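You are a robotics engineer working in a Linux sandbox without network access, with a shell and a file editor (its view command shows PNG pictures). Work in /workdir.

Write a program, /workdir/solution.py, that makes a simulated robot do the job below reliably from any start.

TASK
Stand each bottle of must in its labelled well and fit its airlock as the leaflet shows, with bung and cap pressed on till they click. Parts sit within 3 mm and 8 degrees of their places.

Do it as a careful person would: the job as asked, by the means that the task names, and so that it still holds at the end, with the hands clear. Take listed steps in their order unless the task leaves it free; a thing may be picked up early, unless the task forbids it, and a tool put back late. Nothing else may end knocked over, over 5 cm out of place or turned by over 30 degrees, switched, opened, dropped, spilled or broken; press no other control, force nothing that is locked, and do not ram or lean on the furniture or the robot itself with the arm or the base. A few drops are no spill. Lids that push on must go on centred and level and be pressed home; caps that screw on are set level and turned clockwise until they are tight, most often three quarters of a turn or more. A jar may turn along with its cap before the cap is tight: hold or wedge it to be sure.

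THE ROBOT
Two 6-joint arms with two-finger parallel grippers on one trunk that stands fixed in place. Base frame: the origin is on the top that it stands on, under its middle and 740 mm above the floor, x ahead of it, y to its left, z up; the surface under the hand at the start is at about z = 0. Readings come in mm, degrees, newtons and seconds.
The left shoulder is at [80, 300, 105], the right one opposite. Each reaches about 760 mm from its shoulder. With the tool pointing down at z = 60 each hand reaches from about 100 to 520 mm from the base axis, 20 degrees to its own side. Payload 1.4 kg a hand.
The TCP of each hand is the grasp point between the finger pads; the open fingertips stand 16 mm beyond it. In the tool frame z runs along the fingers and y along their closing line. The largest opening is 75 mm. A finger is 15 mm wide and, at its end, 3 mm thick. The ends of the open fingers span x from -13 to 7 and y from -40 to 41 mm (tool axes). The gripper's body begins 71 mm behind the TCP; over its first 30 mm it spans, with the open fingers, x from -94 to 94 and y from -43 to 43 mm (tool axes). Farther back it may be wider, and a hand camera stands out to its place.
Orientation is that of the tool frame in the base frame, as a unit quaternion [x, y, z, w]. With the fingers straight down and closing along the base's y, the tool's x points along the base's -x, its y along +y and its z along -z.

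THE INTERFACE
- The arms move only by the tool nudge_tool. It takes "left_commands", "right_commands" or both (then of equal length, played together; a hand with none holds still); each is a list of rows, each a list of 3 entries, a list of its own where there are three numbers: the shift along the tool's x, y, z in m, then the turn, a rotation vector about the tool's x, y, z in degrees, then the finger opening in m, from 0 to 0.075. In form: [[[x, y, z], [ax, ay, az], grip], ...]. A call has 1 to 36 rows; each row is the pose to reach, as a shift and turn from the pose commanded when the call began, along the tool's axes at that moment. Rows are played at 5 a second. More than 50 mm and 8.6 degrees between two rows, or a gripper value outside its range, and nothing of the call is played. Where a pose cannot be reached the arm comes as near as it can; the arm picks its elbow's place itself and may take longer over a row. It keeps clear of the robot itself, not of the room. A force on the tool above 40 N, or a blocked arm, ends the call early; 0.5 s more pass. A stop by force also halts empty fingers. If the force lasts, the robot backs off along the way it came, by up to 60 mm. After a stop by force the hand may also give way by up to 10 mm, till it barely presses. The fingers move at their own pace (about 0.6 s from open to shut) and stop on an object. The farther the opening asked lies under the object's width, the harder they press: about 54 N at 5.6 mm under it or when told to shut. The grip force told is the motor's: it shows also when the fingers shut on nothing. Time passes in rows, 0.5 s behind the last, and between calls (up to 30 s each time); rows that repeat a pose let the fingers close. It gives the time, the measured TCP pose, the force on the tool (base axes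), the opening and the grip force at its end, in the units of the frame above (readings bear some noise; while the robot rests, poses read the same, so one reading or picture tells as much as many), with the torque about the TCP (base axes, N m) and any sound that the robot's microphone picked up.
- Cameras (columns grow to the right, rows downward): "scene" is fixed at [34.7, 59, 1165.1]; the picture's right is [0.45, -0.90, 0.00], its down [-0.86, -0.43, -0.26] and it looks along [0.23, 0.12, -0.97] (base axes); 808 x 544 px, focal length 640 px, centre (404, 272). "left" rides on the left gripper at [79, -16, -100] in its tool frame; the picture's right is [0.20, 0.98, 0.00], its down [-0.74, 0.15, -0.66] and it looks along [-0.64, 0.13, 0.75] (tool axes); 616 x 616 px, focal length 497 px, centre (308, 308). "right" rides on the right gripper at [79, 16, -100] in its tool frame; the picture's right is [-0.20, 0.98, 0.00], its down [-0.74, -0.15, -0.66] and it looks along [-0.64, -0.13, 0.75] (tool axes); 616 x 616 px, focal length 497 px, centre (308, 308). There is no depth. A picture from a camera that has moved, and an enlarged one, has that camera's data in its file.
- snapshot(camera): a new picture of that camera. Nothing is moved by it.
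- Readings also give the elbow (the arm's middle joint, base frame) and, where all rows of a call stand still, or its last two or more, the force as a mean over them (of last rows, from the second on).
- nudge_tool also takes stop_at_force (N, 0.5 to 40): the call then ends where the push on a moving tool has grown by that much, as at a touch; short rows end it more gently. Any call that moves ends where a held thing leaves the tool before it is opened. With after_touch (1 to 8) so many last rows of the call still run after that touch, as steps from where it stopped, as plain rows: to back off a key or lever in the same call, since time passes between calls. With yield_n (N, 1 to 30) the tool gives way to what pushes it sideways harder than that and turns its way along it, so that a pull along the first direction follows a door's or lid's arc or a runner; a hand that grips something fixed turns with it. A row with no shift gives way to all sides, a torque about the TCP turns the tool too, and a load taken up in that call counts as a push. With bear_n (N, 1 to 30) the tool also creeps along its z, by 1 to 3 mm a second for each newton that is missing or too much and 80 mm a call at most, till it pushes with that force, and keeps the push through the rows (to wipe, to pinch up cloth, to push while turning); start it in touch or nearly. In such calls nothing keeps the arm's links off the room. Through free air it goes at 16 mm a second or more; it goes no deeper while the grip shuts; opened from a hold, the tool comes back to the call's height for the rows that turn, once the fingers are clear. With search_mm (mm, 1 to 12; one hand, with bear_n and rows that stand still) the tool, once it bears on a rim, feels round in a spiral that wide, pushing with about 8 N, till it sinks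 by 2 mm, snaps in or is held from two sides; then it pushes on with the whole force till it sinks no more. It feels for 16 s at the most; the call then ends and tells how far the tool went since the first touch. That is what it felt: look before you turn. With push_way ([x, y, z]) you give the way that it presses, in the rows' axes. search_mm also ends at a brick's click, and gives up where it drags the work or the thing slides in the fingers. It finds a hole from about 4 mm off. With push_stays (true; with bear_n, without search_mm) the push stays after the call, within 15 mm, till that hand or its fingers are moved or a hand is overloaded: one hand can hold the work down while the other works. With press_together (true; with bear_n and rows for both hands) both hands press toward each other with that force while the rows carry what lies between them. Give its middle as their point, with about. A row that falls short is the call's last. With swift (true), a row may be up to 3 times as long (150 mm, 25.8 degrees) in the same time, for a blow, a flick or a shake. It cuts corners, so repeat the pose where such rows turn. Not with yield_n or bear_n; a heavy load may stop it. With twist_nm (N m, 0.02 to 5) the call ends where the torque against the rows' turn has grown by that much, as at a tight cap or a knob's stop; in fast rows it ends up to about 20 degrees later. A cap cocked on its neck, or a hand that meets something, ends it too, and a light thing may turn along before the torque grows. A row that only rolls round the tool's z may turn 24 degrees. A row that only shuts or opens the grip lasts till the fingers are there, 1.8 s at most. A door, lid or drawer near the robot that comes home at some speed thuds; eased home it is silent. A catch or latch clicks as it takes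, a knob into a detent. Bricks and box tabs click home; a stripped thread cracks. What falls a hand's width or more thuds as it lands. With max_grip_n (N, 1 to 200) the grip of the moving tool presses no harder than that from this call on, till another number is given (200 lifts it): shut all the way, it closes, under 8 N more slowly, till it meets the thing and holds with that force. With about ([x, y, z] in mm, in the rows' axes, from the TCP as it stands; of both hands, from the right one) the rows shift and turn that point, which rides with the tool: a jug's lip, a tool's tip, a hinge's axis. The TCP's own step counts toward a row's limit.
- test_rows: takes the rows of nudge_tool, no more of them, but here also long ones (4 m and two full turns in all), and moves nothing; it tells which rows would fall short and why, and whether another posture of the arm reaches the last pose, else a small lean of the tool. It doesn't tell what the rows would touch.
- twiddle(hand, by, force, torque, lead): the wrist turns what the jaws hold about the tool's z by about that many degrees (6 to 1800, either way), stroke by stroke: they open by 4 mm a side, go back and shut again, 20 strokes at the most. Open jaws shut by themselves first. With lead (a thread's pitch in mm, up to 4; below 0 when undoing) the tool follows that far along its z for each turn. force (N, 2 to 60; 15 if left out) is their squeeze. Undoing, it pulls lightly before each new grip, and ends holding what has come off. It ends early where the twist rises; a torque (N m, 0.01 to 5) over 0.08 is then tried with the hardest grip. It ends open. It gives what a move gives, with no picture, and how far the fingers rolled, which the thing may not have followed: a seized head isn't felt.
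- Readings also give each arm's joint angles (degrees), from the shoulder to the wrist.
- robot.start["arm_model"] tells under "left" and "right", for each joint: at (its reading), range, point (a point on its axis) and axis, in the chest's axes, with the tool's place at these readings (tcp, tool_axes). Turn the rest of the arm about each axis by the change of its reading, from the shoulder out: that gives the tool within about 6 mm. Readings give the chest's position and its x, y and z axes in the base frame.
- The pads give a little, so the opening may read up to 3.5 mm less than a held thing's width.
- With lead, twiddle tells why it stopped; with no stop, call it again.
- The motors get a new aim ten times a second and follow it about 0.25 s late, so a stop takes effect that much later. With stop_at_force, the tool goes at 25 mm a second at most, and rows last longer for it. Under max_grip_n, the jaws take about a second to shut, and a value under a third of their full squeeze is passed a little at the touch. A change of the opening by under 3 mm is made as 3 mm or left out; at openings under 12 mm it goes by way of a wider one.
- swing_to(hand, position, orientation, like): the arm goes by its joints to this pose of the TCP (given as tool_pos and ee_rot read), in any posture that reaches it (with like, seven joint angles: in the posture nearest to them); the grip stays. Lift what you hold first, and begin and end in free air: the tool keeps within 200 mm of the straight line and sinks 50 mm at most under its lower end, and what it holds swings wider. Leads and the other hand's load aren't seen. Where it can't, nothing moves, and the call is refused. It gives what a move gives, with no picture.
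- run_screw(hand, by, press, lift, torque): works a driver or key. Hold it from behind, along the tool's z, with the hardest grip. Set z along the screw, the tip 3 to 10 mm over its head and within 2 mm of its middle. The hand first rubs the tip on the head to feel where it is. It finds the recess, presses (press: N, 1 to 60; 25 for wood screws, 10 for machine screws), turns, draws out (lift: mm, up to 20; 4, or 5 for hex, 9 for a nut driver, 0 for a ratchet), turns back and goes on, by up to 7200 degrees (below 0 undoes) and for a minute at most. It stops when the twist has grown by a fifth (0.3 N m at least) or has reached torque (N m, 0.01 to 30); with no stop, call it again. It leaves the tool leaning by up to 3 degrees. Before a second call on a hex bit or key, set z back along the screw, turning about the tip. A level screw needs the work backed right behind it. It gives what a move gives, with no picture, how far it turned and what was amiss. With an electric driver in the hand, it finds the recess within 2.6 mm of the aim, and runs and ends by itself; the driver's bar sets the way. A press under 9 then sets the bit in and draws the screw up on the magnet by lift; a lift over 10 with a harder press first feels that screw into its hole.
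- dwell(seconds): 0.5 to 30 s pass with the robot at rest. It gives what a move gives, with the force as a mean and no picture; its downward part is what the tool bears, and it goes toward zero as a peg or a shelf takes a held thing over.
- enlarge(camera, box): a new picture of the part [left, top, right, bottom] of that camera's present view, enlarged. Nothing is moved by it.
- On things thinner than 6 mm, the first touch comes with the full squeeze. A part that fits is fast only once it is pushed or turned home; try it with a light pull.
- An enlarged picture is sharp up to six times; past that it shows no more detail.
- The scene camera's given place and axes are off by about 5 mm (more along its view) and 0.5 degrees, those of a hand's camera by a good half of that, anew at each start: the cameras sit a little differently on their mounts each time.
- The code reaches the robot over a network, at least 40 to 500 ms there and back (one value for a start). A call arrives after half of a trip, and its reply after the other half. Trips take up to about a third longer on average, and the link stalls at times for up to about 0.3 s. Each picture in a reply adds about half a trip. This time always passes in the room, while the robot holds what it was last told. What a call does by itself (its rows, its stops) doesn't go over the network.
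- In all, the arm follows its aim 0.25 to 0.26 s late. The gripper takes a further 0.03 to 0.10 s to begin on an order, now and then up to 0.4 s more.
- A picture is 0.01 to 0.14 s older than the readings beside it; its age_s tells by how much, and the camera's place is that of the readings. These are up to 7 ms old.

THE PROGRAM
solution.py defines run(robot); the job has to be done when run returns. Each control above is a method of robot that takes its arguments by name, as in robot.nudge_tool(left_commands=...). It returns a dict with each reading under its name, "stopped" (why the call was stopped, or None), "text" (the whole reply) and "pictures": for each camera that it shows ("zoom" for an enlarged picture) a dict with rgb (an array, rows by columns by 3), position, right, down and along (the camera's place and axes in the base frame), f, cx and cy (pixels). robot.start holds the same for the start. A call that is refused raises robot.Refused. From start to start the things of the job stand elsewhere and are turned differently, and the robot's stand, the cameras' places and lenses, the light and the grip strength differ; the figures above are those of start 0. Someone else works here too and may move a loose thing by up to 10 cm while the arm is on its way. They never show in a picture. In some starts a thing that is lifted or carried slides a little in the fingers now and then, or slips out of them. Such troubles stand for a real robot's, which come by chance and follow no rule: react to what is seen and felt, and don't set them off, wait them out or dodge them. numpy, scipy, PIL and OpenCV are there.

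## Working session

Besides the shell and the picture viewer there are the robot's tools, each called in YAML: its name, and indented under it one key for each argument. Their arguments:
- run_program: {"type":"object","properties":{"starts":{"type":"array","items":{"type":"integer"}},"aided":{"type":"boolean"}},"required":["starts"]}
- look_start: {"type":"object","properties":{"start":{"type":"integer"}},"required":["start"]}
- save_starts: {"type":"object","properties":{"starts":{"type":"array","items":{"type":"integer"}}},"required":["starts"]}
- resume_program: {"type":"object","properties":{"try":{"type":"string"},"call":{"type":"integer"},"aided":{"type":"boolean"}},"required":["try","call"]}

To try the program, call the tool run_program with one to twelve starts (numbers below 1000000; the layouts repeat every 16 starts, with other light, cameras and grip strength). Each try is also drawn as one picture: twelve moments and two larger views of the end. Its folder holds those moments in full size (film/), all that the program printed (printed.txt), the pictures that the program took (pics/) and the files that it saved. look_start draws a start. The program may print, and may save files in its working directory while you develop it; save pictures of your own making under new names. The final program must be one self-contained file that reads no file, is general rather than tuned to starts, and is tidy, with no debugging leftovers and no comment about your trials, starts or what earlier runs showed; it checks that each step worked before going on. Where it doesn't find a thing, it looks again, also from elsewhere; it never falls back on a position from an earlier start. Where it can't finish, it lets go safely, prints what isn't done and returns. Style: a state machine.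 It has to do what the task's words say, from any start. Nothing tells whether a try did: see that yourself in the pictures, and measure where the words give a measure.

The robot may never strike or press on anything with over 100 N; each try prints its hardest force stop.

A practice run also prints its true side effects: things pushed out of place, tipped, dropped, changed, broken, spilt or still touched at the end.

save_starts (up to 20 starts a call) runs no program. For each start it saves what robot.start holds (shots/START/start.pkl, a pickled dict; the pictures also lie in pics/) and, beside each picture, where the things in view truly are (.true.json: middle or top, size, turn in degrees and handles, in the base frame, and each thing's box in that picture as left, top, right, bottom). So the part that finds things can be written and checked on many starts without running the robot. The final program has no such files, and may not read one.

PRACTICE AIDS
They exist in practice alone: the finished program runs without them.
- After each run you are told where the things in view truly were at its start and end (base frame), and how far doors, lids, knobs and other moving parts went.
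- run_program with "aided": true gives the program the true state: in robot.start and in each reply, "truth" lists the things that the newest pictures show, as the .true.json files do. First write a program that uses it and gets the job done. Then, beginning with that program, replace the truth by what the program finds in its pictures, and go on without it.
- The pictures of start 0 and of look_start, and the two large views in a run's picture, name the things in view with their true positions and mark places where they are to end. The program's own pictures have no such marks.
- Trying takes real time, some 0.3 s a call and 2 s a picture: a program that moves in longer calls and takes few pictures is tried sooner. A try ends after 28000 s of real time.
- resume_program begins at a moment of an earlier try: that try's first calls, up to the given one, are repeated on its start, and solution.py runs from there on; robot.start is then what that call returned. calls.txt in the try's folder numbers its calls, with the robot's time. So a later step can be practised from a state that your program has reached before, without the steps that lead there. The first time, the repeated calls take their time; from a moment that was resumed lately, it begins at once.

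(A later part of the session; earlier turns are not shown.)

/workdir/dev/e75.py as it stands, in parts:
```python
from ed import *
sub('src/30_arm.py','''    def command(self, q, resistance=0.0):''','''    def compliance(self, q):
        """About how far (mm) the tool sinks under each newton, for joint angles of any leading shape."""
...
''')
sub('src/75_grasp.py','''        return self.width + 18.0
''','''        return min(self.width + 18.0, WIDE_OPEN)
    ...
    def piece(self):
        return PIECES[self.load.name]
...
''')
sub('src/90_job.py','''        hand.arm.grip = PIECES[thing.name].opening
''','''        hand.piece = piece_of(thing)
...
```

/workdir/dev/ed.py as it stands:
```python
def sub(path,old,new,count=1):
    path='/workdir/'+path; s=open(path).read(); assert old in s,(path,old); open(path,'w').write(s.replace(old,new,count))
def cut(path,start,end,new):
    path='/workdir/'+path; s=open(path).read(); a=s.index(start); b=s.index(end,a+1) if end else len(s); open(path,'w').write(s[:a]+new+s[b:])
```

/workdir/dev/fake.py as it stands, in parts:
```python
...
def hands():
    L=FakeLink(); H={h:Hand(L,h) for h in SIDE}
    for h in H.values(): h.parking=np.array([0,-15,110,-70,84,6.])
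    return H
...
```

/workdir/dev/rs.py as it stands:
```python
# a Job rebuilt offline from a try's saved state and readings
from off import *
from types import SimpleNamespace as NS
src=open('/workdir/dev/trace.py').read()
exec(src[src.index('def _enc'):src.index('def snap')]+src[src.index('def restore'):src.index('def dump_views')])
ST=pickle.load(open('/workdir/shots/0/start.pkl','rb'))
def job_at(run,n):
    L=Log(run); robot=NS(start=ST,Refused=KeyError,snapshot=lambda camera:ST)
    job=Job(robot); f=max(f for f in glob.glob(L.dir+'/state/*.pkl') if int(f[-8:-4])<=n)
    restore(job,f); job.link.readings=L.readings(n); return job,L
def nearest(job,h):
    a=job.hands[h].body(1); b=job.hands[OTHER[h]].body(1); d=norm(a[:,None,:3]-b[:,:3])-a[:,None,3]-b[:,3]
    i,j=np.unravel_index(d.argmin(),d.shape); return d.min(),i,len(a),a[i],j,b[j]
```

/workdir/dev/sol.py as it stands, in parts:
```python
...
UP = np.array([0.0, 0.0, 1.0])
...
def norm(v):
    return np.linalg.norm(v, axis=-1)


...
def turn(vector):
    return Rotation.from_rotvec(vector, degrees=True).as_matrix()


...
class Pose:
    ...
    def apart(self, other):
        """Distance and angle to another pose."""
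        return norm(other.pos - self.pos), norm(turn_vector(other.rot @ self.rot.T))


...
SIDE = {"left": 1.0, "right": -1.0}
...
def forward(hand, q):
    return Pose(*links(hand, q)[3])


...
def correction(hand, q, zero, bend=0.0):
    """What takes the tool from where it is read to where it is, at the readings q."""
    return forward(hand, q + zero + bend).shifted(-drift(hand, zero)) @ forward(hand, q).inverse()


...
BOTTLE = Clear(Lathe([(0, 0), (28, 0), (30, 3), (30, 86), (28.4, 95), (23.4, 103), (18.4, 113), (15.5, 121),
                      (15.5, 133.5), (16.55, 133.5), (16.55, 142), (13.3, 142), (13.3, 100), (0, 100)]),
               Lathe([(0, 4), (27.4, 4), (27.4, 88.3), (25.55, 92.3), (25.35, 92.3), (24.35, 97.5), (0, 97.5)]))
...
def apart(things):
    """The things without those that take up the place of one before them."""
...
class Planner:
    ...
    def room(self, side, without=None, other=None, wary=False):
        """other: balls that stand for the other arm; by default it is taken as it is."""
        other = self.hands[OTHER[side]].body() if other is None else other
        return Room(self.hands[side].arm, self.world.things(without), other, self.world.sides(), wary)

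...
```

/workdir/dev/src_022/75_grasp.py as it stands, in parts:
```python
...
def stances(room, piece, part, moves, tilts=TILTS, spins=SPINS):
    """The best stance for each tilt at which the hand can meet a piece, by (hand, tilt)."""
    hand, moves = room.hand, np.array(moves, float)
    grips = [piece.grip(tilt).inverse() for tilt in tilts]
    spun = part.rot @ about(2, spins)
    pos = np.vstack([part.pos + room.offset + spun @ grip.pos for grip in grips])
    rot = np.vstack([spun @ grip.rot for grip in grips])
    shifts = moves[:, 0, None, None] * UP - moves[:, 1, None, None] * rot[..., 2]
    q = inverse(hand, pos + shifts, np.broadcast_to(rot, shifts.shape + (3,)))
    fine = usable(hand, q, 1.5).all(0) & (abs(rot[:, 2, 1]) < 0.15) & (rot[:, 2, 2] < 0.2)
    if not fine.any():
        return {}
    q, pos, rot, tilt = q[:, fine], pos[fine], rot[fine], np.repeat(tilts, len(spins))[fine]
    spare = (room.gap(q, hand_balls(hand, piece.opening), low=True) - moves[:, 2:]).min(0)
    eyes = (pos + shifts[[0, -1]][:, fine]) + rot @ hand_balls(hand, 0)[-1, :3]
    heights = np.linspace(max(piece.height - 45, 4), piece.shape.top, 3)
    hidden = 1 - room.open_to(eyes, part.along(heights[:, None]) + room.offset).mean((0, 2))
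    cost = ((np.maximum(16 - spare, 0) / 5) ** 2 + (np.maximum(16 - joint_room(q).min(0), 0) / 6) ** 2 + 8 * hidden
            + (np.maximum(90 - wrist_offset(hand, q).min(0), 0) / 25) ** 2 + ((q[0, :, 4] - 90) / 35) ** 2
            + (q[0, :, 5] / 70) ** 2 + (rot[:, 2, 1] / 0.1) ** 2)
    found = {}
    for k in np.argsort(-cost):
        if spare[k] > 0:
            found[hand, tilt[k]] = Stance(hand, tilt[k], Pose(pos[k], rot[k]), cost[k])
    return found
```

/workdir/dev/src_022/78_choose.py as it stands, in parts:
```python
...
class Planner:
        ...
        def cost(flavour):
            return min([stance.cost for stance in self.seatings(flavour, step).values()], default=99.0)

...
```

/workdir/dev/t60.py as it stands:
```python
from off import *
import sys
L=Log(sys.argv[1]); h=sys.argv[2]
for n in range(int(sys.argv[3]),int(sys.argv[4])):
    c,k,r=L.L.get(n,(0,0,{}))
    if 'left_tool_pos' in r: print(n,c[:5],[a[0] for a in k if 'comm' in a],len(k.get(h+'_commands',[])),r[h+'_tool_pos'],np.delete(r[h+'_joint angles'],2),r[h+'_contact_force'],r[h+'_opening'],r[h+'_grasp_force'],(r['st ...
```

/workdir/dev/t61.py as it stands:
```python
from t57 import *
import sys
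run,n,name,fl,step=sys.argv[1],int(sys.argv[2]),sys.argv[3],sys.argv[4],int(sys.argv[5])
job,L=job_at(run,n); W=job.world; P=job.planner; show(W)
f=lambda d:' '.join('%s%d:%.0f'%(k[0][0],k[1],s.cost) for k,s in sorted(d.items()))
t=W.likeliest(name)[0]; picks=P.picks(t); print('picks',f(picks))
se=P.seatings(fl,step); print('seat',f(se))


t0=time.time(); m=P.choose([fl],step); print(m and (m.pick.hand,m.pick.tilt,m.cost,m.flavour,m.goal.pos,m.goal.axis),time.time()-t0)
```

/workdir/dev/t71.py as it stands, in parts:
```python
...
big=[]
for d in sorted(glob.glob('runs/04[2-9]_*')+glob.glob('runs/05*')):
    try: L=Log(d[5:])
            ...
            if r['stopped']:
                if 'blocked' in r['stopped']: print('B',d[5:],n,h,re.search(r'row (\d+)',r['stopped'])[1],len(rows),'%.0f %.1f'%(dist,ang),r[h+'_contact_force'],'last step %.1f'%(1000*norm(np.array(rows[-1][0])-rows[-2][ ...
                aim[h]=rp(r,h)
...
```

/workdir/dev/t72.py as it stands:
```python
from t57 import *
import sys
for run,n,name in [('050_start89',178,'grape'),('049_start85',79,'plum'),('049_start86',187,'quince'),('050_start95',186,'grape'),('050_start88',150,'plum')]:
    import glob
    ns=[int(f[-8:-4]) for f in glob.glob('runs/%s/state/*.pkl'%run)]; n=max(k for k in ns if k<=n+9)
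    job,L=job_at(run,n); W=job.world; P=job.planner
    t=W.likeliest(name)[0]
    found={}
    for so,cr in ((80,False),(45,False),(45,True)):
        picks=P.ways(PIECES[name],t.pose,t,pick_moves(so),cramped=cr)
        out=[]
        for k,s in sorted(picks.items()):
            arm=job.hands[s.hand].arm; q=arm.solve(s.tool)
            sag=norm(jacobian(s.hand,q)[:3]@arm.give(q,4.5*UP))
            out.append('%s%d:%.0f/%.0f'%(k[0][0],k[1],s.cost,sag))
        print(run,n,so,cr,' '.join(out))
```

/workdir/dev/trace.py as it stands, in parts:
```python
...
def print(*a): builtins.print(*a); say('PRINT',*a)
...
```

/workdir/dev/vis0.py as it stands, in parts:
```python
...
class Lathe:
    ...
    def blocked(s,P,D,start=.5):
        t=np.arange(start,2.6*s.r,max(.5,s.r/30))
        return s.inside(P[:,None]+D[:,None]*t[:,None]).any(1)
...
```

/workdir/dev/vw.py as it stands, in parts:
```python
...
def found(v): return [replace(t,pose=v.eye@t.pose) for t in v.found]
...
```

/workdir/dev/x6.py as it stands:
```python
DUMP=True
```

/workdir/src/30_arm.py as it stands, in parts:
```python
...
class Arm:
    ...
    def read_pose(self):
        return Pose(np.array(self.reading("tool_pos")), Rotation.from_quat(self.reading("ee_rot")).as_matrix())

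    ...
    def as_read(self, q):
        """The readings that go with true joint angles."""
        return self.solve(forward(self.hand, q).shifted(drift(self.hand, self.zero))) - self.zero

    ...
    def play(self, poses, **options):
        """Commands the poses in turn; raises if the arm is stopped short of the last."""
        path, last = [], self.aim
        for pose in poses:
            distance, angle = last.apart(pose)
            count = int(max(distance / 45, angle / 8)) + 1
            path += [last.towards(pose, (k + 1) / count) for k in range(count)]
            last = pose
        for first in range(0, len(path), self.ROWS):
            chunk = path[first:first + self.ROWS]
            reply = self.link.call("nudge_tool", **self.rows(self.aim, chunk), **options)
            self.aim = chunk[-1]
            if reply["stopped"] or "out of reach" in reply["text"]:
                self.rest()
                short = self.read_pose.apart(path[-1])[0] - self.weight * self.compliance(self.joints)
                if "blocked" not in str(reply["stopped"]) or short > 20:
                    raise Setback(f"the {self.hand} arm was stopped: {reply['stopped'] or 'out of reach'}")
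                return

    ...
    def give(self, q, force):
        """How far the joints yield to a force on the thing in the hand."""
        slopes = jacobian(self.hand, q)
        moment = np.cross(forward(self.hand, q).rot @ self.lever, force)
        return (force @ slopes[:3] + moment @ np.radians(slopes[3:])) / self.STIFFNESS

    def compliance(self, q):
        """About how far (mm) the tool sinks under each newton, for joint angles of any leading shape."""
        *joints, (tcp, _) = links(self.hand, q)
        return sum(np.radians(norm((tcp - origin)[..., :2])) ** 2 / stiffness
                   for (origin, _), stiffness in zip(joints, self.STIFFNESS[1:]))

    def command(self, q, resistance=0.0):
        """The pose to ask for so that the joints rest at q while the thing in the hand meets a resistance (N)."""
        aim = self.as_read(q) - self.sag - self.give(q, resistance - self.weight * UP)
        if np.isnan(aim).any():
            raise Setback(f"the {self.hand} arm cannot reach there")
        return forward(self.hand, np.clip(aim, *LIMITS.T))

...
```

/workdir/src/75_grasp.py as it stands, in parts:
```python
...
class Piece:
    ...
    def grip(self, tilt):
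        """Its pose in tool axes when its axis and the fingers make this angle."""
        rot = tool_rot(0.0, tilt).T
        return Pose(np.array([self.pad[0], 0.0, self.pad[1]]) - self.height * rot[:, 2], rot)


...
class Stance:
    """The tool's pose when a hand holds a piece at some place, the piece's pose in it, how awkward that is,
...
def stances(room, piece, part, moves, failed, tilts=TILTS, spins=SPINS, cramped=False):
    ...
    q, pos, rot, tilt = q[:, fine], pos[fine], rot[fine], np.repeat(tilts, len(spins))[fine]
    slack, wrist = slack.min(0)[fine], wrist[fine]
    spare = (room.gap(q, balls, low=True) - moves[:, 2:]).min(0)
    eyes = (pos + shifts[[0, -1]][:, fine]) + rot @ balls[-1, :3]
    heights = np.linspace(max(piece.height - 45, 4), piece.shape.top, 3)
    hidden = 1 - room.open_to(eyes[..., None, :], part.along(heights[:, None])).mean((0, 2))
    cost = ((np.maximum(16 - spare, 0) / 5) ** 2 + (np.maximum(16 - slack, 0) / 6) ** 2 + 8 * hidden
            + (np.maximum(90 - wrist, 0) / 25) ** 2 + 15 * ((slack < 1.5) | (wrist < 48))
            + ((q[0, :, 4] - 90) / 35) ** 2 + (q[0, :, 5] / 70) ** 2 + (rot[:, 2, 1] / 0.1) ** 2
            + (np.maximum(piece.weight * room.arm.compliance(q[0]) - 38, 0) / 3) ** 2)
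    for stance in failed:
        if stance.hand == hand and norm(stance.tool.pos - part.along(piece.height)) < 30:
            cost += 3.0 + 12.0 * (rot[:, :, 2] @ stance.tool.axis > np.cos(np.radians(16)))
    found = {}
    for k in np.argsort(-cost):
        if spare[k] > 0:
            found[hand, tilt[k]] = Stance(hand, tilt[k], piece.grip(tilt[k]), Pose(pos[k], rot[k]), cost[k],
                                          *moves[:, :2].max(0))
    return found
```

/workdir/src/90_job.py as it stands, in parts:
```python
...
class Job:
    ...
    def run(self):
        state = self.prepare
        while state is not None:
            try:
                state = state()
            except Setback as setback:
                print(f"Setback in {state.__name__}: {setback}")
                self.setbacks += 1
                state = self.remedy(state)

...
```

```bash
cd /workdir && export OMP_NUM_THREADS=1 OPENBLAS_NUM_THREADS=1; for s in 105 96 99 101; do echo == $s; grep -E "MOVE|DROPPED|PRINT|STATE search|shut" runs/052_start$s/dev.txt | grep -v practice | cut -c1-130; done
```

```text
== 105
[109]   MOVE quince [459.  63.  71.] left tilt 35 cost 0.0+0.1 -> quince [334. 169.  10.]
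[127]   shut 31.9 53.0 lever [-1.93  0.    2.57]
[133] DROPPED quince [457.  61. 194.]
[146] STATE search t=285
[161]   MOVE quince [549.  89.  30.] left tilt -42 cost 13.9+3.5 -> None [130. -91.   0.]
[187]   shut 59.7 53.1 lever [-1.65  0.    2.92]
[211]   MOVE quince [130. -93.  71.] left tilt 35 cost 0.0+0.1 -> quince [334. 169.  10.]
[224]   shut 31.9 53.0 lever [-2.89  0.    3.21]
[264]   MOVE grape [178. 319.  71.] right tilt 56 cost 11.0+4.0 -> grape [304.  77.  10.]
[274]   shut 32.3 53.2 lever [-1.85  0.    4.14]
[280] PRINT Setback in carry: the right arm was stopped: stopped in row 17 (right hand): the arm was blocked; the commanded pose i
[293] PRINT Setback in carry: no free way for the right arm
[351]   MOVE plum [427. 439.  71.] left tilt 35 cost 0.0+0.1 -> plum [275. -14.  10.]
[360]   shut 32.7 53.0 lever [-2.7  -0.    3.32]
[366] DROPPED plum [423. 435. 191.]
[379]   MOVE plum [378. 461.  71.] left tilt 35 cost 0.0+0.1 -> plum [275. -14.  10.]
[388]   shut 31.9 52.9 lever [-2.66 -0.    3.35]
== 96
[102]   MOVE plum [371.  -9.  71.] left tilt 35 cost 0.0+0.1 -> plum [273. 147.  10.]
[113]   shut 32.0 54.2 lever [-2.06 -0.    2.69]
[119] DROPPED plum [373. -12. 194.]
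[129]   MOVE plum [348. -61.  71.] left tilt 35 cost 0.0+0.1 -> plum [273. 147.  10.]
[141]   shut 31.8 54.3 lever [-4.    0.    3.77]
[184]   MOVE grape [491. 437.  71.] left tilt 35 cost 0.0+0.1 -> grape [297. 240.  10.]
[194]   shut 32.0 53.9 lever [-1.8   0.    4.08]
[200] DROPPED grape [488. 438. 191.]
[210] STATE search t=439
[222]   MOVE grape [402. 559.  30.] left tilt -84 cost 11.9+7.4 -> None [410.  84.  30.]
[238]   shut 59.0 54.1 lever [-2.82  0.    2.88]
[260]   MOVE grape [411. 155.  30.] left tilt -56 cost 2.0+4.8 -> None [450.  -5.   0.]
[271]   shut 59.4 54.2 lever [-2.44  0.    3.41]
[294]   MOVE grape [451.  -5.  71.] left tilt 35 cost 0.0+0.1 -> grape [297. 240.  10.]
[307]   shut 31.8 54.2 lever [-1.48 -0.    3.52]
[359]   MOVE quince [308. 493.  71.] left tilt 35 cost 0.0+0.1 -> quince [321. 333.  10.]
[370]   shut 32.3 54.1 lever [-2.78 -0.    2.53]
[376] DROPPED quince [310. 492. 186.]
[386] STATE search t=783
[398]   MOVE quince [336. 448.  71.] left tilt 35 cost 0.0+0.1 -> quince [321. 333.  10.]
[407]   shut 32.5 54.2 lever [-3.14  0.    2.45]
== 99
[97]   MOVE quince [ 444. -111.   71.] right tilt 28 cost 0.0+0.1 -> quince [ 116. -124.   10.]
[114]   shut 32.3 50.9 lever [-3.81  0.    3.81]
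[120] DROPPED quince [ 435. -106.  192.]
[133]   MOVE quince [413. -62.  71.] right tilt 28 cost 0.0+0.1 -> quince [ 116. -124.   10.]
[144]   shut 31.8 51.2 lever [-2.49  0.    2.14]
[182]   MOVE grape [111.  67.  71.] right tilt 28 cost 0.2+0.1 -> grape [ 212. -117.   10.]
[193]   shut 32.6 50.9 lever [-2.53  0.    2.93]
[199] DROPPED grape [108.  70. 193.]
[212] STATE search t=382
[227]   MOVE grape [62. 98. 71.] right tilt 42 cost 4.8+0.7 -> grape [ 212. -117.   10.]
[241]   shut 32.5 51.9 lever [-3.2  -0.    3.68]
[293]   MOVE plum [422.  26.  71.] right tilt 35 cost 0.0+0.1 -> plum [ 308. -110.   10.]
[307]   shut 32.1 51.0 lever [-3.09  0.    2.5 ]
[313] DROPPED plum [420.  28. 196.]
[326] STATE search t=568
[341]   MOVE plum [448. -20.  71.] right tilt 35 cost 0.0+0.1 -> plum [ 308. -110.   10.]
[352]   shut 31.8 51.0 lever [-2.65 -0.    2.75]
== 101
[116]   MOVE plum [209. 286.  71.] right tilt 49 cost 4.2+2.0 -> plum [167. -21.  10.]
[129]   shut 32.5 57.9 lever [-3.28  0.    2.8 ]
[135] DROPPED plum [213. 292. 227.]
[149]   MOVE plum [184. 346.  71.] left tilt 21 cost 10.5+0.9 -> plum [167. -21.  10.]
[161]   shut 31.9 57.6 lever [-3.39  0.    1.83]
[207]   MOVE grape [444. 398.  71.] left tilt 35 cost 0.0+0.1 -> grape [257. -54.  10.]
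[218]   shut 32.1 57.8 lever [-2.7 -0.   2.5]
[224] DROPPED grape [447. 401. 187.]
[237]   MOVE grape [448. 461.  71.] left tilt 35 cost 0.0+0.1 -> grape [257. -54.  10.]
[248]   shut 32.7 58.0 lever [-2.19  0.    3.27]
[302]   MOVE quince [199. 108.  71.] left tilt 35 cost 0.0+0.1 -> quince [348. -87.  10.]
[314]   shut 31.7 58.0 lever [-2.74 -0.    2.15]
[320] DROPPED quince [203. 104. 193.]
[333] STATE search t=696
[350]   MOVE quince [203.  57.  71.] left tilt 35 cost 0.0+0.1 -> quince [348. -87.  10.]
[361]   shut 32.5 58.0 lever [-3.05  0.    2.15]
```

```bash
cd /workdir && export OMP_NUM_THREADS=1 OPENBLAS_NUM_THREADS=1; python3 dev/t60.py 052_start105 right 272 300 | cut -c1-200; awk -F'[][]' '$2>=274 && $2<=310' runs/052_start105/dev.txt | grep -v "stops so far" | cut -c1-150 | head -30;  sed -i "s/sorted(glob.glob('runs\/04\[2-9\]_\*')+glob.glob('runs\/05\*'))/sorted(glob.glob(sys.argv[1]))/" dev/t71.py; python3 dev/t71.py 'runs/052*' | cut -c1-700 | sed 's/np.float64//g'
```

```text
273 nudge ['r'] 2 [171.8, 329.1, 161.0] [ 77.   44.7  52.9  23.4  75.1 -13.9] [-1.6, -5.8, 1.1] 32.3 53.1  
274 nudge ['r'] 4 [171.8, 329.1, 161.0] [ 77.   44.7  52.9  23.4  75.1 -13.9] [-0.8, -5.9, 0.3] 32.3 53.2  
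275 nudge ['r'] 5 [172.3, 328.7, 161.9] [ 76.9  44.6  52.9  23.3  75.1 -13.9] [-0.1, -0.1, 0.8] 32.3 52.7 stopped in row 5 (right hand): the arm was blocked; the comm 
276 swing [] 0 [172.9, 329.2, 163.2] [ 76.9  44.6  52.8  23.3  75.2 -14. ] [0.6, 0.6, -1.7] 32.3 52.7  
277 nudge ['r'] 9 [172.4, 326.7, 217.0] [ 76.9  47.8  35.2  36.9  75.1 -14. ] [-1.6, -7.5, -8.8] 32.3 53.3  
279 nudge ['r'] 17 [170.5, 323.6, 181.3] [ 75.8  32.9  87.7 -23.4  72.2  -7.8] [0.4, -0.5, -2.3] 32.3 53.1 stopped in row 17 (right hand): the arm was blocked; the com 
280 swing [] 0 [170.3, 321.4, 170.6] [ 75.8  33.2  87.8 -21.7  72.1  -7.9] [-0.7, -3.4, -4.5] 32.3 53.0  
281 nudge ['r'] 4 [169.9, 321.6, 170.4] [ 75.8  33.2  87.8 -21.7  72.1  -7.8] [-0.3, -2.7, -3.5] 32.3 52.7  
282 nudge ['r'] 8 [168.9, 320.7, 174.2] [ 75.9  33.3  83.  -12.9  72.   -7.6] [0.0, 0.0, -3.0] 32.3 52.6 stopped in row 8 (right hand): the arm was blocked; the comm 
283 swing [] 0 [168.8, 318.6, 165.9] [ 75.9  33.5  83.1 -11.5  72.   -7.7] [-2.0, -3.2, -4.0] 32.3 53.2  
294 nudge ['r'] 4 [169.0, 319.1, 166.6] [ 75.8  33.6  82.9 -11.5  72.   -7.7] [-0.9, -2.1, -3.8] 32.3 53.3  
295 nudge ['r'] 8 [167.9, 315.6, 171.5] [75.8 33.7 78.2 -3.  71.9 -7.5] [0.3, 0.5, -3.0] 32.3 52.6 stopped in row 8 (right hand): the arm was blocked; the comm 
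296 swing [] 0 [167.4, 314.0, 165.7] [75.8 33.9 78.3 -2.1 72.  -7.6] [-0.7, -3.9, -4.9] 32.3 52.7  
[274]   shut 32.3 53.2 lever [-1.85  0.    4.14]
[275]    text: stopped in row 5 (right hand): the arm was blocked; the commanded pose is now the measured one ['stopped in row 5 (right hand): the arm
[278]     fit BOTTLE s0.67 v0.54 at [181.3 321.6 170.7] lean [ 0.1 -1.5] moved 0.2 0.2
[278] STATE carry t=562
[279]    text: stopped in row 17 (right hand): the arm was blocked; the commanded pose is now the measured one ['stopped in row 17 (right hand): the a
[280] PRINT Setback in carry: the right arm was stopped: stopped in row 17 (right hand): the arm was blocked; the commanded pose is now the measured o
[280] STATE lift_clear t=569
[282]    text: stopped in row 8 (right hand): the arm was blocked; the commanded pose is now the measured one ['stopped in row 8 (right hand): the arm
[293]   map +  - grape(177,318) missing ['grape']
[293] STATE carry t=574
[293] PRINT Setback in carry: no free way for the right arm
[293] STATE lift_clear t=574
[295]    text: stopped in row 8 (right hand): the arm was blocked; the commanded pose is now the measured one ['stopped in row 8 (right hand): the arm
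[306]   map +  -  missing ['grape']
[306] STATE carry t=588
[309]     fit BOTTLE s0.63 v1.00 at [300.6  76.2 157.2] lean [-0.1  0.1] moved 9.1 0.5
[309]     fit HOLDER s0.91 v0.34 at [302.9  77.9  36.3] lean [-0.2 -0.3] moved 2.2 0.4
[309]     fit HOLDER s0.91 v0.34 at [302.9  77.9  36.3] lean [-0.2 -0.3] moved 0.0 0.0
[309]   measure [-2.32  1.5  42.36] opening 32.3
[309] STATE insert t=608
B 052_start101 85 right 35 35 0 0.1 [0.1, -0.3, -0.4] last step 6.6
B 052_start101 138 right 33 33 4 0.6 [0.4, 0.0, -0.1] last step 7.0
B 052_start101 196 right 36 36 5 0.7 [0.4, 0.8, -0.3] last step 19.4
B 052_start101 339 right 36 36 2 0.3 [0.3, -0.2, -0.4] last step 4.9
B 052_start105 275 right 5 5 48 7.6 [-0.1, -0.1, 0.8] last step 0.0
B 052_start105 279 right 17 17 87 14.7 [0.4, -0.5, -2.3] last step 3.9
B 052_start105 282 right 8 8 73 12.1 [0.0, 0.0, -3.0] last step 10.3
B 052_start105 295 right 8 8 70 11.7 [0.3, 0.5, -3.0] last step 10.3
[(62, (10.0), '052_start101', 133, 17), (47, (8.0), '052_start105', 281, 4), (44, (7.5), '052_start105', 294, 4), (40, (7.1), '052_start101', 130, 5), (40, (6.6), '052_start105', 189, 9), (39, (7.5), '052_start105', 322, 5), (39, (7.4), '052_start105', 321, 5), (39, (7.3), '052_start105', 320, 5), (38, (7.3), '052_start105', 318, 5), (38, (7.3), '052_start105', 316, 5), (38, (7.2), '052_start105', 317, 5), (37, (6.9), '052_start105', 315, 5), (37, (6.5), '052_start105', 277, 9), (36, (6.9), '052_start105', 326, 5), (36, (6.9), '052_start105', 3
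[445 165 181  23  21   3   1   0   0   1   0]
```

```bash
cd /workdir && export OMP_NUM_THREADS=1 OPENBLAS_NUM_THREADS=1; sed -i "s/r\[h+'_contact_force'\],'last step/r[h+'_joint angles'],r[h+'_tool_pos'],'dt %.1f'%(r['time_s']-L.readings(n-1)['time_s']),'last step/" dev/t71.py; python3 dev/t71.py 'runs/0[45]*' | grep -v "050_start89" | cut -c1-170 | sed 's/np.float64//g' | grep ^B
```

```text
B 042_start66 8 right 25 25 3 0.2 [0.1, -15.4, 0.0, 60.1, -9.8, 84.1, 6.1] [312.2, -277.6, 747.0] dt 6.3 last step 18.6
B 042_start66 24 right 25 25 3 1.1 [-0.3, -15.3, 0.0, 60.8, -10.0, 84.7, 4.9] [318.2, -282.2, 743.3] dt 8.8 last step 8.0
B 042_start66 179 right 36 36 9 0.8 [1.3, -8.5, 0.0, 105.0, -65.3, 85.1, 1.3] [452.8, -276.1, 579.8] dt 9.1 last step 0.0
B 042_start66 424 right 32 32 8 0.6 [0.8, -9.8, 0.0, 105.7, -65.2, 84.6, 1.3] [444.4, -277.7, 583.5] dt 10.9 last step 11.3
B 042_start66 656 right 4 4 6 0.5 [1.1, -9.1, 0.0, 105.9, -65.2, 85.5, 0.7] [451.3, -278.6, 577.6] dt 1.9 last step 9.4
B 046_start66 39 right 34 34 1 0.4 [1.0, -8.9, 0.0, 105.5, -65.3, 84.4, 1.1] [451.4, -276.0, 578.5] dt 8.7 last step 5.2
B 048_start82 9 right 28 28 5 0.6 [0.3, -45.6, 0.0, 110.1, -39.9, 84.1, 6.1] [225.4, -277.4, 648.7] dt 7.0 last step 6.7
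B 048_start82 13 right 12 12 5 0.9 [-0.6, -59.7, 0.0, 134.9, -40.7, 83.6, 6.4] [245.3, -278.3, 530.7] dt 3.5 last step 3.5
B 048_start82 27 right 14 14 0 0.4 [0.5, -45.3, 0.0, 109.9, -39.5, 84.3, 5.2] [228.4, -278.1, 647.8] dt 6.5 last step 7.8
B 048_start82 149 right 3 3 1 0.3 [1.0, -8.8, 0.0, 105.3, -64.5, 85.6, 1.1] [454.0, -279.1, 577.7] dt 1.7 last step 7.6
B 048_start82 330 right 32 32 1 0.4 [1.4, -8.8, 0.0, 104.8, -64.5, 85.7, 1.9] [451.5, -277.0, 581.8] dt 11.4 last step 6.4
B 048_start82 491 right 32 32 1 0.2 [1.5, -8.6, 0.0, 105.3, -65.1, 86.0, 1.6] [453.3, -276.8, 578.5] dt 10.7 last step 8.2
B 049_start85 21 right 24 24 4 0.5 [-25.6, -45.6, 0.0, 109.9, -39.9, 84.2, 6.3] [217.4, -351.4, 649.6] dt 6.4 last step 10.2
B 052_start101 85 right 35 35 0 0.1 [-1.7, -39.3, 0.0, 109.3, -37.6, 83.5, 10.0] [287.5, -280.5, 627.8] dt 39.5 last step 6.6
B 052_start101 138 right 33 33 4 0.6 [-2.1, -39.9, 0.0, 109.8, -38.5, 83.0, 10.1] [282.0, -280.2, 628.7] dt 8.0 last step 7.0
B 052_start101 196 right 36 36 5 0.7 [-2.2, -40.1, 0.0, 109.7, -38.4, 82.3, 9.9] [279.8, -278.8, 629.7] dt 9.4 last step 19.4
B 052_start101 339 right 36 36 2 0.3 [-1.8, -39.4, 0.0, 109.1, -38.0, 83.0, 9.9] [284.1, -279.6, 630.4] dt 12.6 last step 4.9
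B 052_start105 275 right 5 5 48 7.6 [76.9, 44.6, 0.0, 52.9, 23.3, 75.1, -13.9] [172.3, 328.7, 161.9] dt 2.4 last step 0.0
B 052_start105 279 right 17 17 87 14.7 [75.8, 32.9, 0.0, 87.7, -23.4, 72.2, -7.8] [170.5, 323.6, 181.3] dt 6.3 last step 3.9
B 052_start105 282 right 8 8 73 12.1 [75.9, 33.3, 0.0, 83.0, -12.9, 72.0, -7.6] [168.9, 320.7, 174.2] dt 2.8 last step 10.3
B 052_start105 295 right 8 8 70 11.7 [75.8, 33.7, 0.0, 78.2, -3.0, 71.9, -7.5] [167.9, 315.6, 171.5] dt 3.0 last step 10.3
```

```bash
cd /workdir && export OMP_NUM_THREADS=1 OPENBLAS_NUM_THREADS=1; for d in runs/042_start66 runs/048_start82 runs/049_start85 runs/052_start101 runs/052_start105 runs/050_start89 runs/052_start96 runs/050_start92; do echo $d $(grep ADJUST $d/dev.txt | tail -1 | cut -c1-200); done; cat > dev/t77.py <<'E'
from rs import *
import sys,glob,re
def rp(r,h): return Pose(np.array(r[h+'_tool_pos']),Rotation.from_quat(r[h+'_ee_rot']).as_matrix())
rows_=[]
for d in sorted(glob.glob('runs/04[289]_*')+glob.glob('runs/05[02]*')):
    try: job,L=job_at(d[5:],9999)
    except Exception as e: continue
    aim={h:rp(L.start,h) for h in SIDE}
    for n in sorted(L.L):
        c,k,r=L.L[n]
        if c=='swing_to': aim[k['hand']]=Pose(np.array(k['position']),Rotation.from_quat(k['orientation']).as_matrix())
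        if c!='nudge_tool': continue
        for h in SIDE:
            rows=k.get(h+'_commands')
            if not rows: continue
            a=aim[h]@Pose(np.array(rows[-1][0])*1000,turn(rows[-1][1])); aim[h]=a
            b=bool(r['stopped'] and 'blocked' in r['stopped'])
            if r['stopped']: aim[h]=rp(r,h)
            if r['stopped'] and not b: continue
            true=correction(h,np.delete(r[h+'_joint angles'],2),job.hands[h].arm.zero)@rp(r,h)
            rows_.append((b,*a.apart(true),*a.apart(rp(r,h)),norm(np.array(r[h+'_contact_force'])),d[5:],n,h))
for x in rows_:
    if x[0] and not(x[6]=='050_start89' and x[7]>210): print('B %.0f %.1f | %.0f %.1f F%.1f %s %d %s'%x[1:])
for x in sorted([x for x in rows_ if not x[0] and x[5]<5],key=lambda x:-x[1])[:14]: print('- %.0f %.1f | %.0f %.1f F%.1f %s %d %s'%x[1:])
E
python3 dev/t77.py
```

```text
runs/042_start66 [69] ADJUST [680. 75. -0.] [ 0.4 -0.5 -4.9 0.1 0. 0.2] [ 0.1 0.1 -0.3 -0. 1.6 -1.9] [-0.3 -0.4 -0.1 -6.3 -0.7 4.3] [14, 13, 6, 1, 6, 5, 5, 2, 7, 5, 7, 2]
runs/048_start82 [73] ADJUST [680. 75. -0.] [ 0.9 1. 0.2 -0.2 0.2 -0. ] [ 0. 0.3 -0.1 0.1 1.4 -1.9] [-0.8 -0.7 -0.2 -6.1 -1.5 4. ] [15, 11, 6, 4, 6, 2, 7, 5, 5, 0, 11, 7]
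runs/049_start85 [81] ADJUST [ 605. -105. -0.] [ 0.6 -0.4 4.3 0.1 0.3 -0.2] [ 0.2 -0. -0.1 -2.5 1.7 -2.1] [ 0.2 -0.4 -0.3 -6.9 0.8 -2.2] [13, 14, 3, 7, 5, 3, 1, 2, 5, 6, 0, 5, 3, 3]
runs/052_start101 [84] ADJUST [ 605. -120. -0.] [ 0.2 0.6 -5.6 -0. 0.1 0.1] [ 0.3 0.1 -0.2 -2.8 1.6 -1.7] [-0.2 -0.5 0.1 -6.9 0.2 -2.2] [18, 17, 6, 8, 2, 3, 1, 6, 6, 4, 4, 0, 9]
runs/052_start105 [77] ADJUST [680. 30. -0.] [-0.3 1.7 0.3 -0.4 0.1 -0. ] [ 0. -0.3 -0. 0.2 0.3 1.1] [0.1 0.3 0.2 3.1 0.8 4.7] [18, 15, 3, 9, 4, 4, 4, 5, 4, 3, 5, 3]
runs/050_start89 [79] ADJUST [680. 30. -0.] [ 0.3 0.4 -9.1 -0.2 0.1 0.2] [ 0.1 -0.3 -0.1 0.4 0.3 1.2] [ 0.2 -0.1 0.1 3.3 0.9 4.4] [14, 9, 4, 7, 3, 4, 7, 8, 5, 4, 2, 5]
runs/052_start96 [76] ADJUST [680. 225. -0.] [-0.7 -0.6 -2.5 0.1 -0.3 0. ] [ 0.5 -0.5 -0.1 1.8 2.1 -3.9] [0.2 0. 0.1 3. 0.9 1.3] [13, 9, 3, 9, 2, 3, 3, 4, 6, 8, 4, 1, 2]
runs/050_start92 [66] ADJUST [695. 60. -0.] [-0.8 -0.2 -0.3 0.1 -0.1 -0.1] [-0.3 0.2 0. -0. -0.9 1.9] [ 0.5 -0.2 -0.2 -1.7 2.2 2.5] [14, 13, 4, 4, 6, 9, 4, 10, 2, 4, 4, 0]
B 60 7.7 | 3 0.2 F2.1 042_start66 8 right
B 56 7.2 | 3 1.1 F0.7 042_start66 24 right
B 63 8.1 | 9 0.8 F0.6 042_start66 179 right
B 64 8.2 | 8 0.6 F0.6 042_start66 424 right
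B 62 8.0 | 6 0.5 F0.8 042_start66 656 right
B 64 8.0 | 5 0.6 F0.9 048_start82 9 right
B 61 8.3 | 5 0.9 F0.6 048_start82 13 right
B 59 7.1 | 0 0.4 F1.8 048_start82 27 right
B 57 7.2 | 1 0.3 F1.1 048_start82 149 right
B 59 7.6 | 1 0.4 F0.9 048_start82 330 right
B 58 7.7 | 1 0.2 F0.6 048_start82 491 right
B 67 8.5 | 4 0.5 F1.7 049_start85 21 right
B 68 14.5 | 52 8.4 F0.8 050_start89 207 right
B 69 15.0 | 53 8.9 F2.1 050_start89 209 right
B 58 7.8 | 0 0.1 F0.5 052_start101 85 right
B 62 8.5 | 4 0.6 F0.4 052_start101 138 right
B 63 8.6 | 5 0.7 F0.9 052_start101 196 right
B 60 8.1 | 2 0.3 F0.5 052_start101 339 right
B 66 13.3 | 48 7.6 F0.8 052_start105 275 right
B 105 20.3 | 87 14.7 F2.4 052_start105 279 right
B 91 17.8 | 73 12.1 F3.0 052_start105 282 right
B 88 17.3 | 70 11.7 F3.1 052_start105 295 right
- 77 14.1 | 55 9.4 F4.3 049_start87 676 right
- 66 13.8 | 47 8.0 F4.4 052_start105 281 right
- 63 7.5 | 6 0.5 F1.9 048_start82 148 right
- 63 13.4 | 44 7.5 F4.4 052_start105 294 right
- 63 12.9 | 48 9.0 F4.8 048_start81 624 right
- 62 12.0 | 65 12.0 F4.7 049_start86 1187 right
- 61 8.2 | 2 0.5 F1.7 052_start101 106 right
- 59 8.2 | 3 0.4 F1.9 049_start85 10 right
- 59 7.8 | 4 0.2 F1.6 042_start66 711 right
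- 59 7.3 | 2 0.2 F0.8 048_start82 280 right
- 58 8.1 | 5 0.6 F1.1 042_start66 780 right
- 57 8.4 | 3 0.4 F0.9 049_start85 705 right
- 57 7.6 | 3 0.3 F2.0 042_start66 955 right
- 57 8.0 | 2 0.2 F1.5 052_start101 292 right
```

```bash
cd /workdir && export OMP_NUM_THREADS=1 OPENBLAS_NUM_THREADS=1; cat > dev/e79.py <<'E'
from ed import *
cut('src/30_arm.py','    def compliance(self, q):','    def command(self, q, resistance=0.0):','''    def lag(self, q, weight):
        """How far the tool at q lies from its command under a weight. From about 60 mm on, the robot takes it for blocked."""
        return forward(self.hand, self.as_read(q) + self.give(q, weight * UP)).apart(forward(self.hand, q))[0]

''')
sub('src/30_arm.py','''                short = self.read_pose.apart(path[-1])[0] - self.weight * self.compliance(self.joints)
                if "blocked" not in str(reply["stopped"]) or short > 20:
''','''                if "blocked" not in str(reply["stopped"]) or self.aim.apart(path[-1])[0] > 20:
''')
sub('src/75_grasp.py','''(rot[:, 2, 1] / 0.1) ** 2
            + (np.maximum(piece.weight * room.arm.compliance(q[0]) - 38, 0) / 3) ** 2)
''','''(rot[:, 2, 1] / 0.1) ** 2)
''')
sub('src/75_grasp.py','''    found = {}
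    for k in np.argsort(-cost):
        if spare[k] > 0:
            found[hand, tilt[k]] = Stance(hand, tilt[k], piece.grip(tilt[k]), Pose(pos[k], rot[k]), cost[k],
                                          *moves[:, :2].max(0))
    return found
''','''    found = {}
    for k in {tilt[k]: k for k in np.argsort(-cost) if spare[k] > 0}.values():
        lag = room.arm.lag(q[0, k], piece.weight) if piece.shape is BOTTLE else 0.0
        found[hand, tilt[k]] = Stance(hand, tilt[k], piece.grip(tilt[k]), Pose(pos[k], rot[k]),
                                      cost[k] + (max(lag - 46, 0) / 3) ** 2, *moves[:, :2].max(0))
    return found
''')
E
cd dev && python3 e79.py && cd .. && grep -n "def command" -B6 src/30_arm.py; python3 dev/build.py devlog.py trace.py x6.py; sed -i 's/sag=norm(jacobian(s.hand,q)\[:3\]@arm.give(q,4.5\*UP))/sag=arm.lag(q,4.5)/; s/((80,False),(45,False),(45,True))/((80,False),(45,False))/' dev/t72.py; python3 dev/t72.py | cut -c1-330;  python3 dev/t61.py 050_start89 178 grape grape 0 | tail -1 | cut -c1-300;  python3 dev/t61.py 050_start95 195 grape grape 0 | tail -1 | cut -c1-300
```

```text
145-        return (force @ slopes[:3] + moment @ np.radians(slopes[3:])) / self.STIFFNESS
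146-
147-    def lag(self, q, weight):
148-        """How far the tool at q lies from its command under a weight. From about 60 mm on, the robot takes it for blocked."""
149-        return forward(self.hand, self.as_read(q) + self.give(q, weight * UP)).apart(forward(self.hand, q))[0]
150-
151:    def command(self, q, resistance=0.0):
050_start89 178 80 False r56:43/63 r63:38/64 r70:47/66 r77:52/67 r84:54/68 r91:52/67
050_start89 178 45 False l14:22/7 l21:6/11 l28:9/13 r56:30/61 r63:38/64 r70:47/66 r77:52/67 r84:54/68 r91:52/67 r98:50/66
049_start85 82 80 False l21:23/8 l28:24/11 r70:9/30 r77:2/30 r84:4/31
049_start85 82 45 False l7:23/4 l14:5/5 l21:3/8 l28:2/11 l35:5/12 l42:25/13 r70:3/30 r77:2/30 r84:2/31 r91:3/33 r98:6/35
049_start86 192 80 False l21:25/10 l28:30/13 r49:28/47 r56:3/51 r63:10/55 r70:17/58 r77:23/61 r84:28/62 r91:30/62
049_start86 192 45 False l7:23/5 l14:5/7 l21:3/10 l28:3/12 l35:7/12 r49:3/47 r56:3/51 r63:10/55 r70:17/58 r77:23/61 r84:28/62 r91:30/62 r98:31/62
050_start95 186 80 False l56:3/49 l63:4/52 l70:9/55 l77:13/57 l84:11/56 l91:11/56
050_start95 186 45 False l56:1/49 l63:4/52 l70:9/55 l77:10/55 l84:11/56 l91:11/56 l98:12/55
050_start88 150 80 False l-49:10/22 l-42:6/21 l-35:5/21 l-28:7/20 l-21:9/16 l14:22/8 l21:1/11 l28:0/15 l35:0/18 l42:0/22 l49:0/26 l56:0/29 l63:0/31 l70:0/32 l77:0/33 l84:3/31 l91:26/25 r49:24/44 r56:1/47 r63:3/51 r70:8/54 r77:4/51 r84:2/44 r91:5/45
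050_start88 150 45 False l-49:10/22 l-42:7/21 l-35:4/21 l-28:4/19 l-21:5/18 l-14:7/16 l-7:26/12 l7:23/8 l14:2/8 l21:0/11 l28:0/15 l35:0/18 l42:0/22 l49:0/26 l56:0/29 l63:0/31 l70:0/33 l77:0/34 l84:3/22 l91:6/21 r49:3/44 r56:0/47 r63:3/51 r70:8/54 r77:13/57 r84:2/49 r91:2/45 r98:16/57
('left', np.int64(21), np.float64(12.43538582655362), 'grape', array([301.19,  78.21,  10.  ]), array([0., 0., 1.])) 1.4455125331878662Traceback (most recent call last):
  File "/workdir/dev/t61.py", line 4, in <module>
    job,L=job_at(run,n); W=job.world; P=job.planner; show(W)
                                                     ~~~~^^^
  File "/workdir/dev/t57.py", line 5, in show
    def show(W): print('  ',' '.join('%s%s(%d,%d,%d)%.2f'%(t.name,'*'*t.stray+('~%.0f/%.0f'%(angle_between(t.pose.axis,UP),heading(t.pose.axis)) if t.lying else ''),*t.middle,t.quality) for t in [W.holder]+W.others if t),W.missing())
                            ~~~~~~~~^^^^^^^^^^^^^^^^^^^^^^^^^^^^^^^^^^^^^^^^^^^^^^^^^^^^^^^^^^^^^^^^^^^^^^^^^^^^^^^^^^^^^^^^^^^^^^^^^^^^^^^^^^^^^^^^^^^^^^^^^^^^^^^^^^^^^^^^^^^^^^^^^^^^^^^^^^^^^^^^^^^^^^^^^^^^^^^^^^^^^^^^
  File "/workdir/dev/t57.py", line 5, in <genexpr>
    def show(W): print('  ',' '.join('%s%s(%d,%d,%d)%.2f'%(t.name,'*'*t.stray+('~%.0f/%.0f'%(angle_between(t.pose.axis,UP),heading(t.pose.axis)) if t.lying else ''),*t.middle,t.quality) for t in [W.holder]+W.others if t),W.missing())
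                                                                  ~~~^~~~~~~~
TypeError: can't multiply sequence by non-int of type 'numpy.bool'
```

```bash
cd /workdir && export OMP_NUM_THREADS=1 OPENBLAS_NUM_THREADS=1; sed -i "s/'\*'\*t.stray/'*'*int(t.stray)/" dev/t57.py; cat > dev/e80.py <<'E'
from ed import *
sub('src/90_job.py','''            except Setback as setback:
''','''            except (Setback, ValueError) as setback:
''')
sub('src/30_arm.py','''"""How far the tool at q lies from its command under a weight. From about 60 mm on, the robot takes it for blocked."""''','''"""How far the tool at q lies from its command under a weight; at about 60 mm the robot takes it for blocked."""''')
E
cd dev; python3 e80.py; cd ..; python3 dev/build.py devlog.py trace.py x6.py
```

```text
(no output)
```

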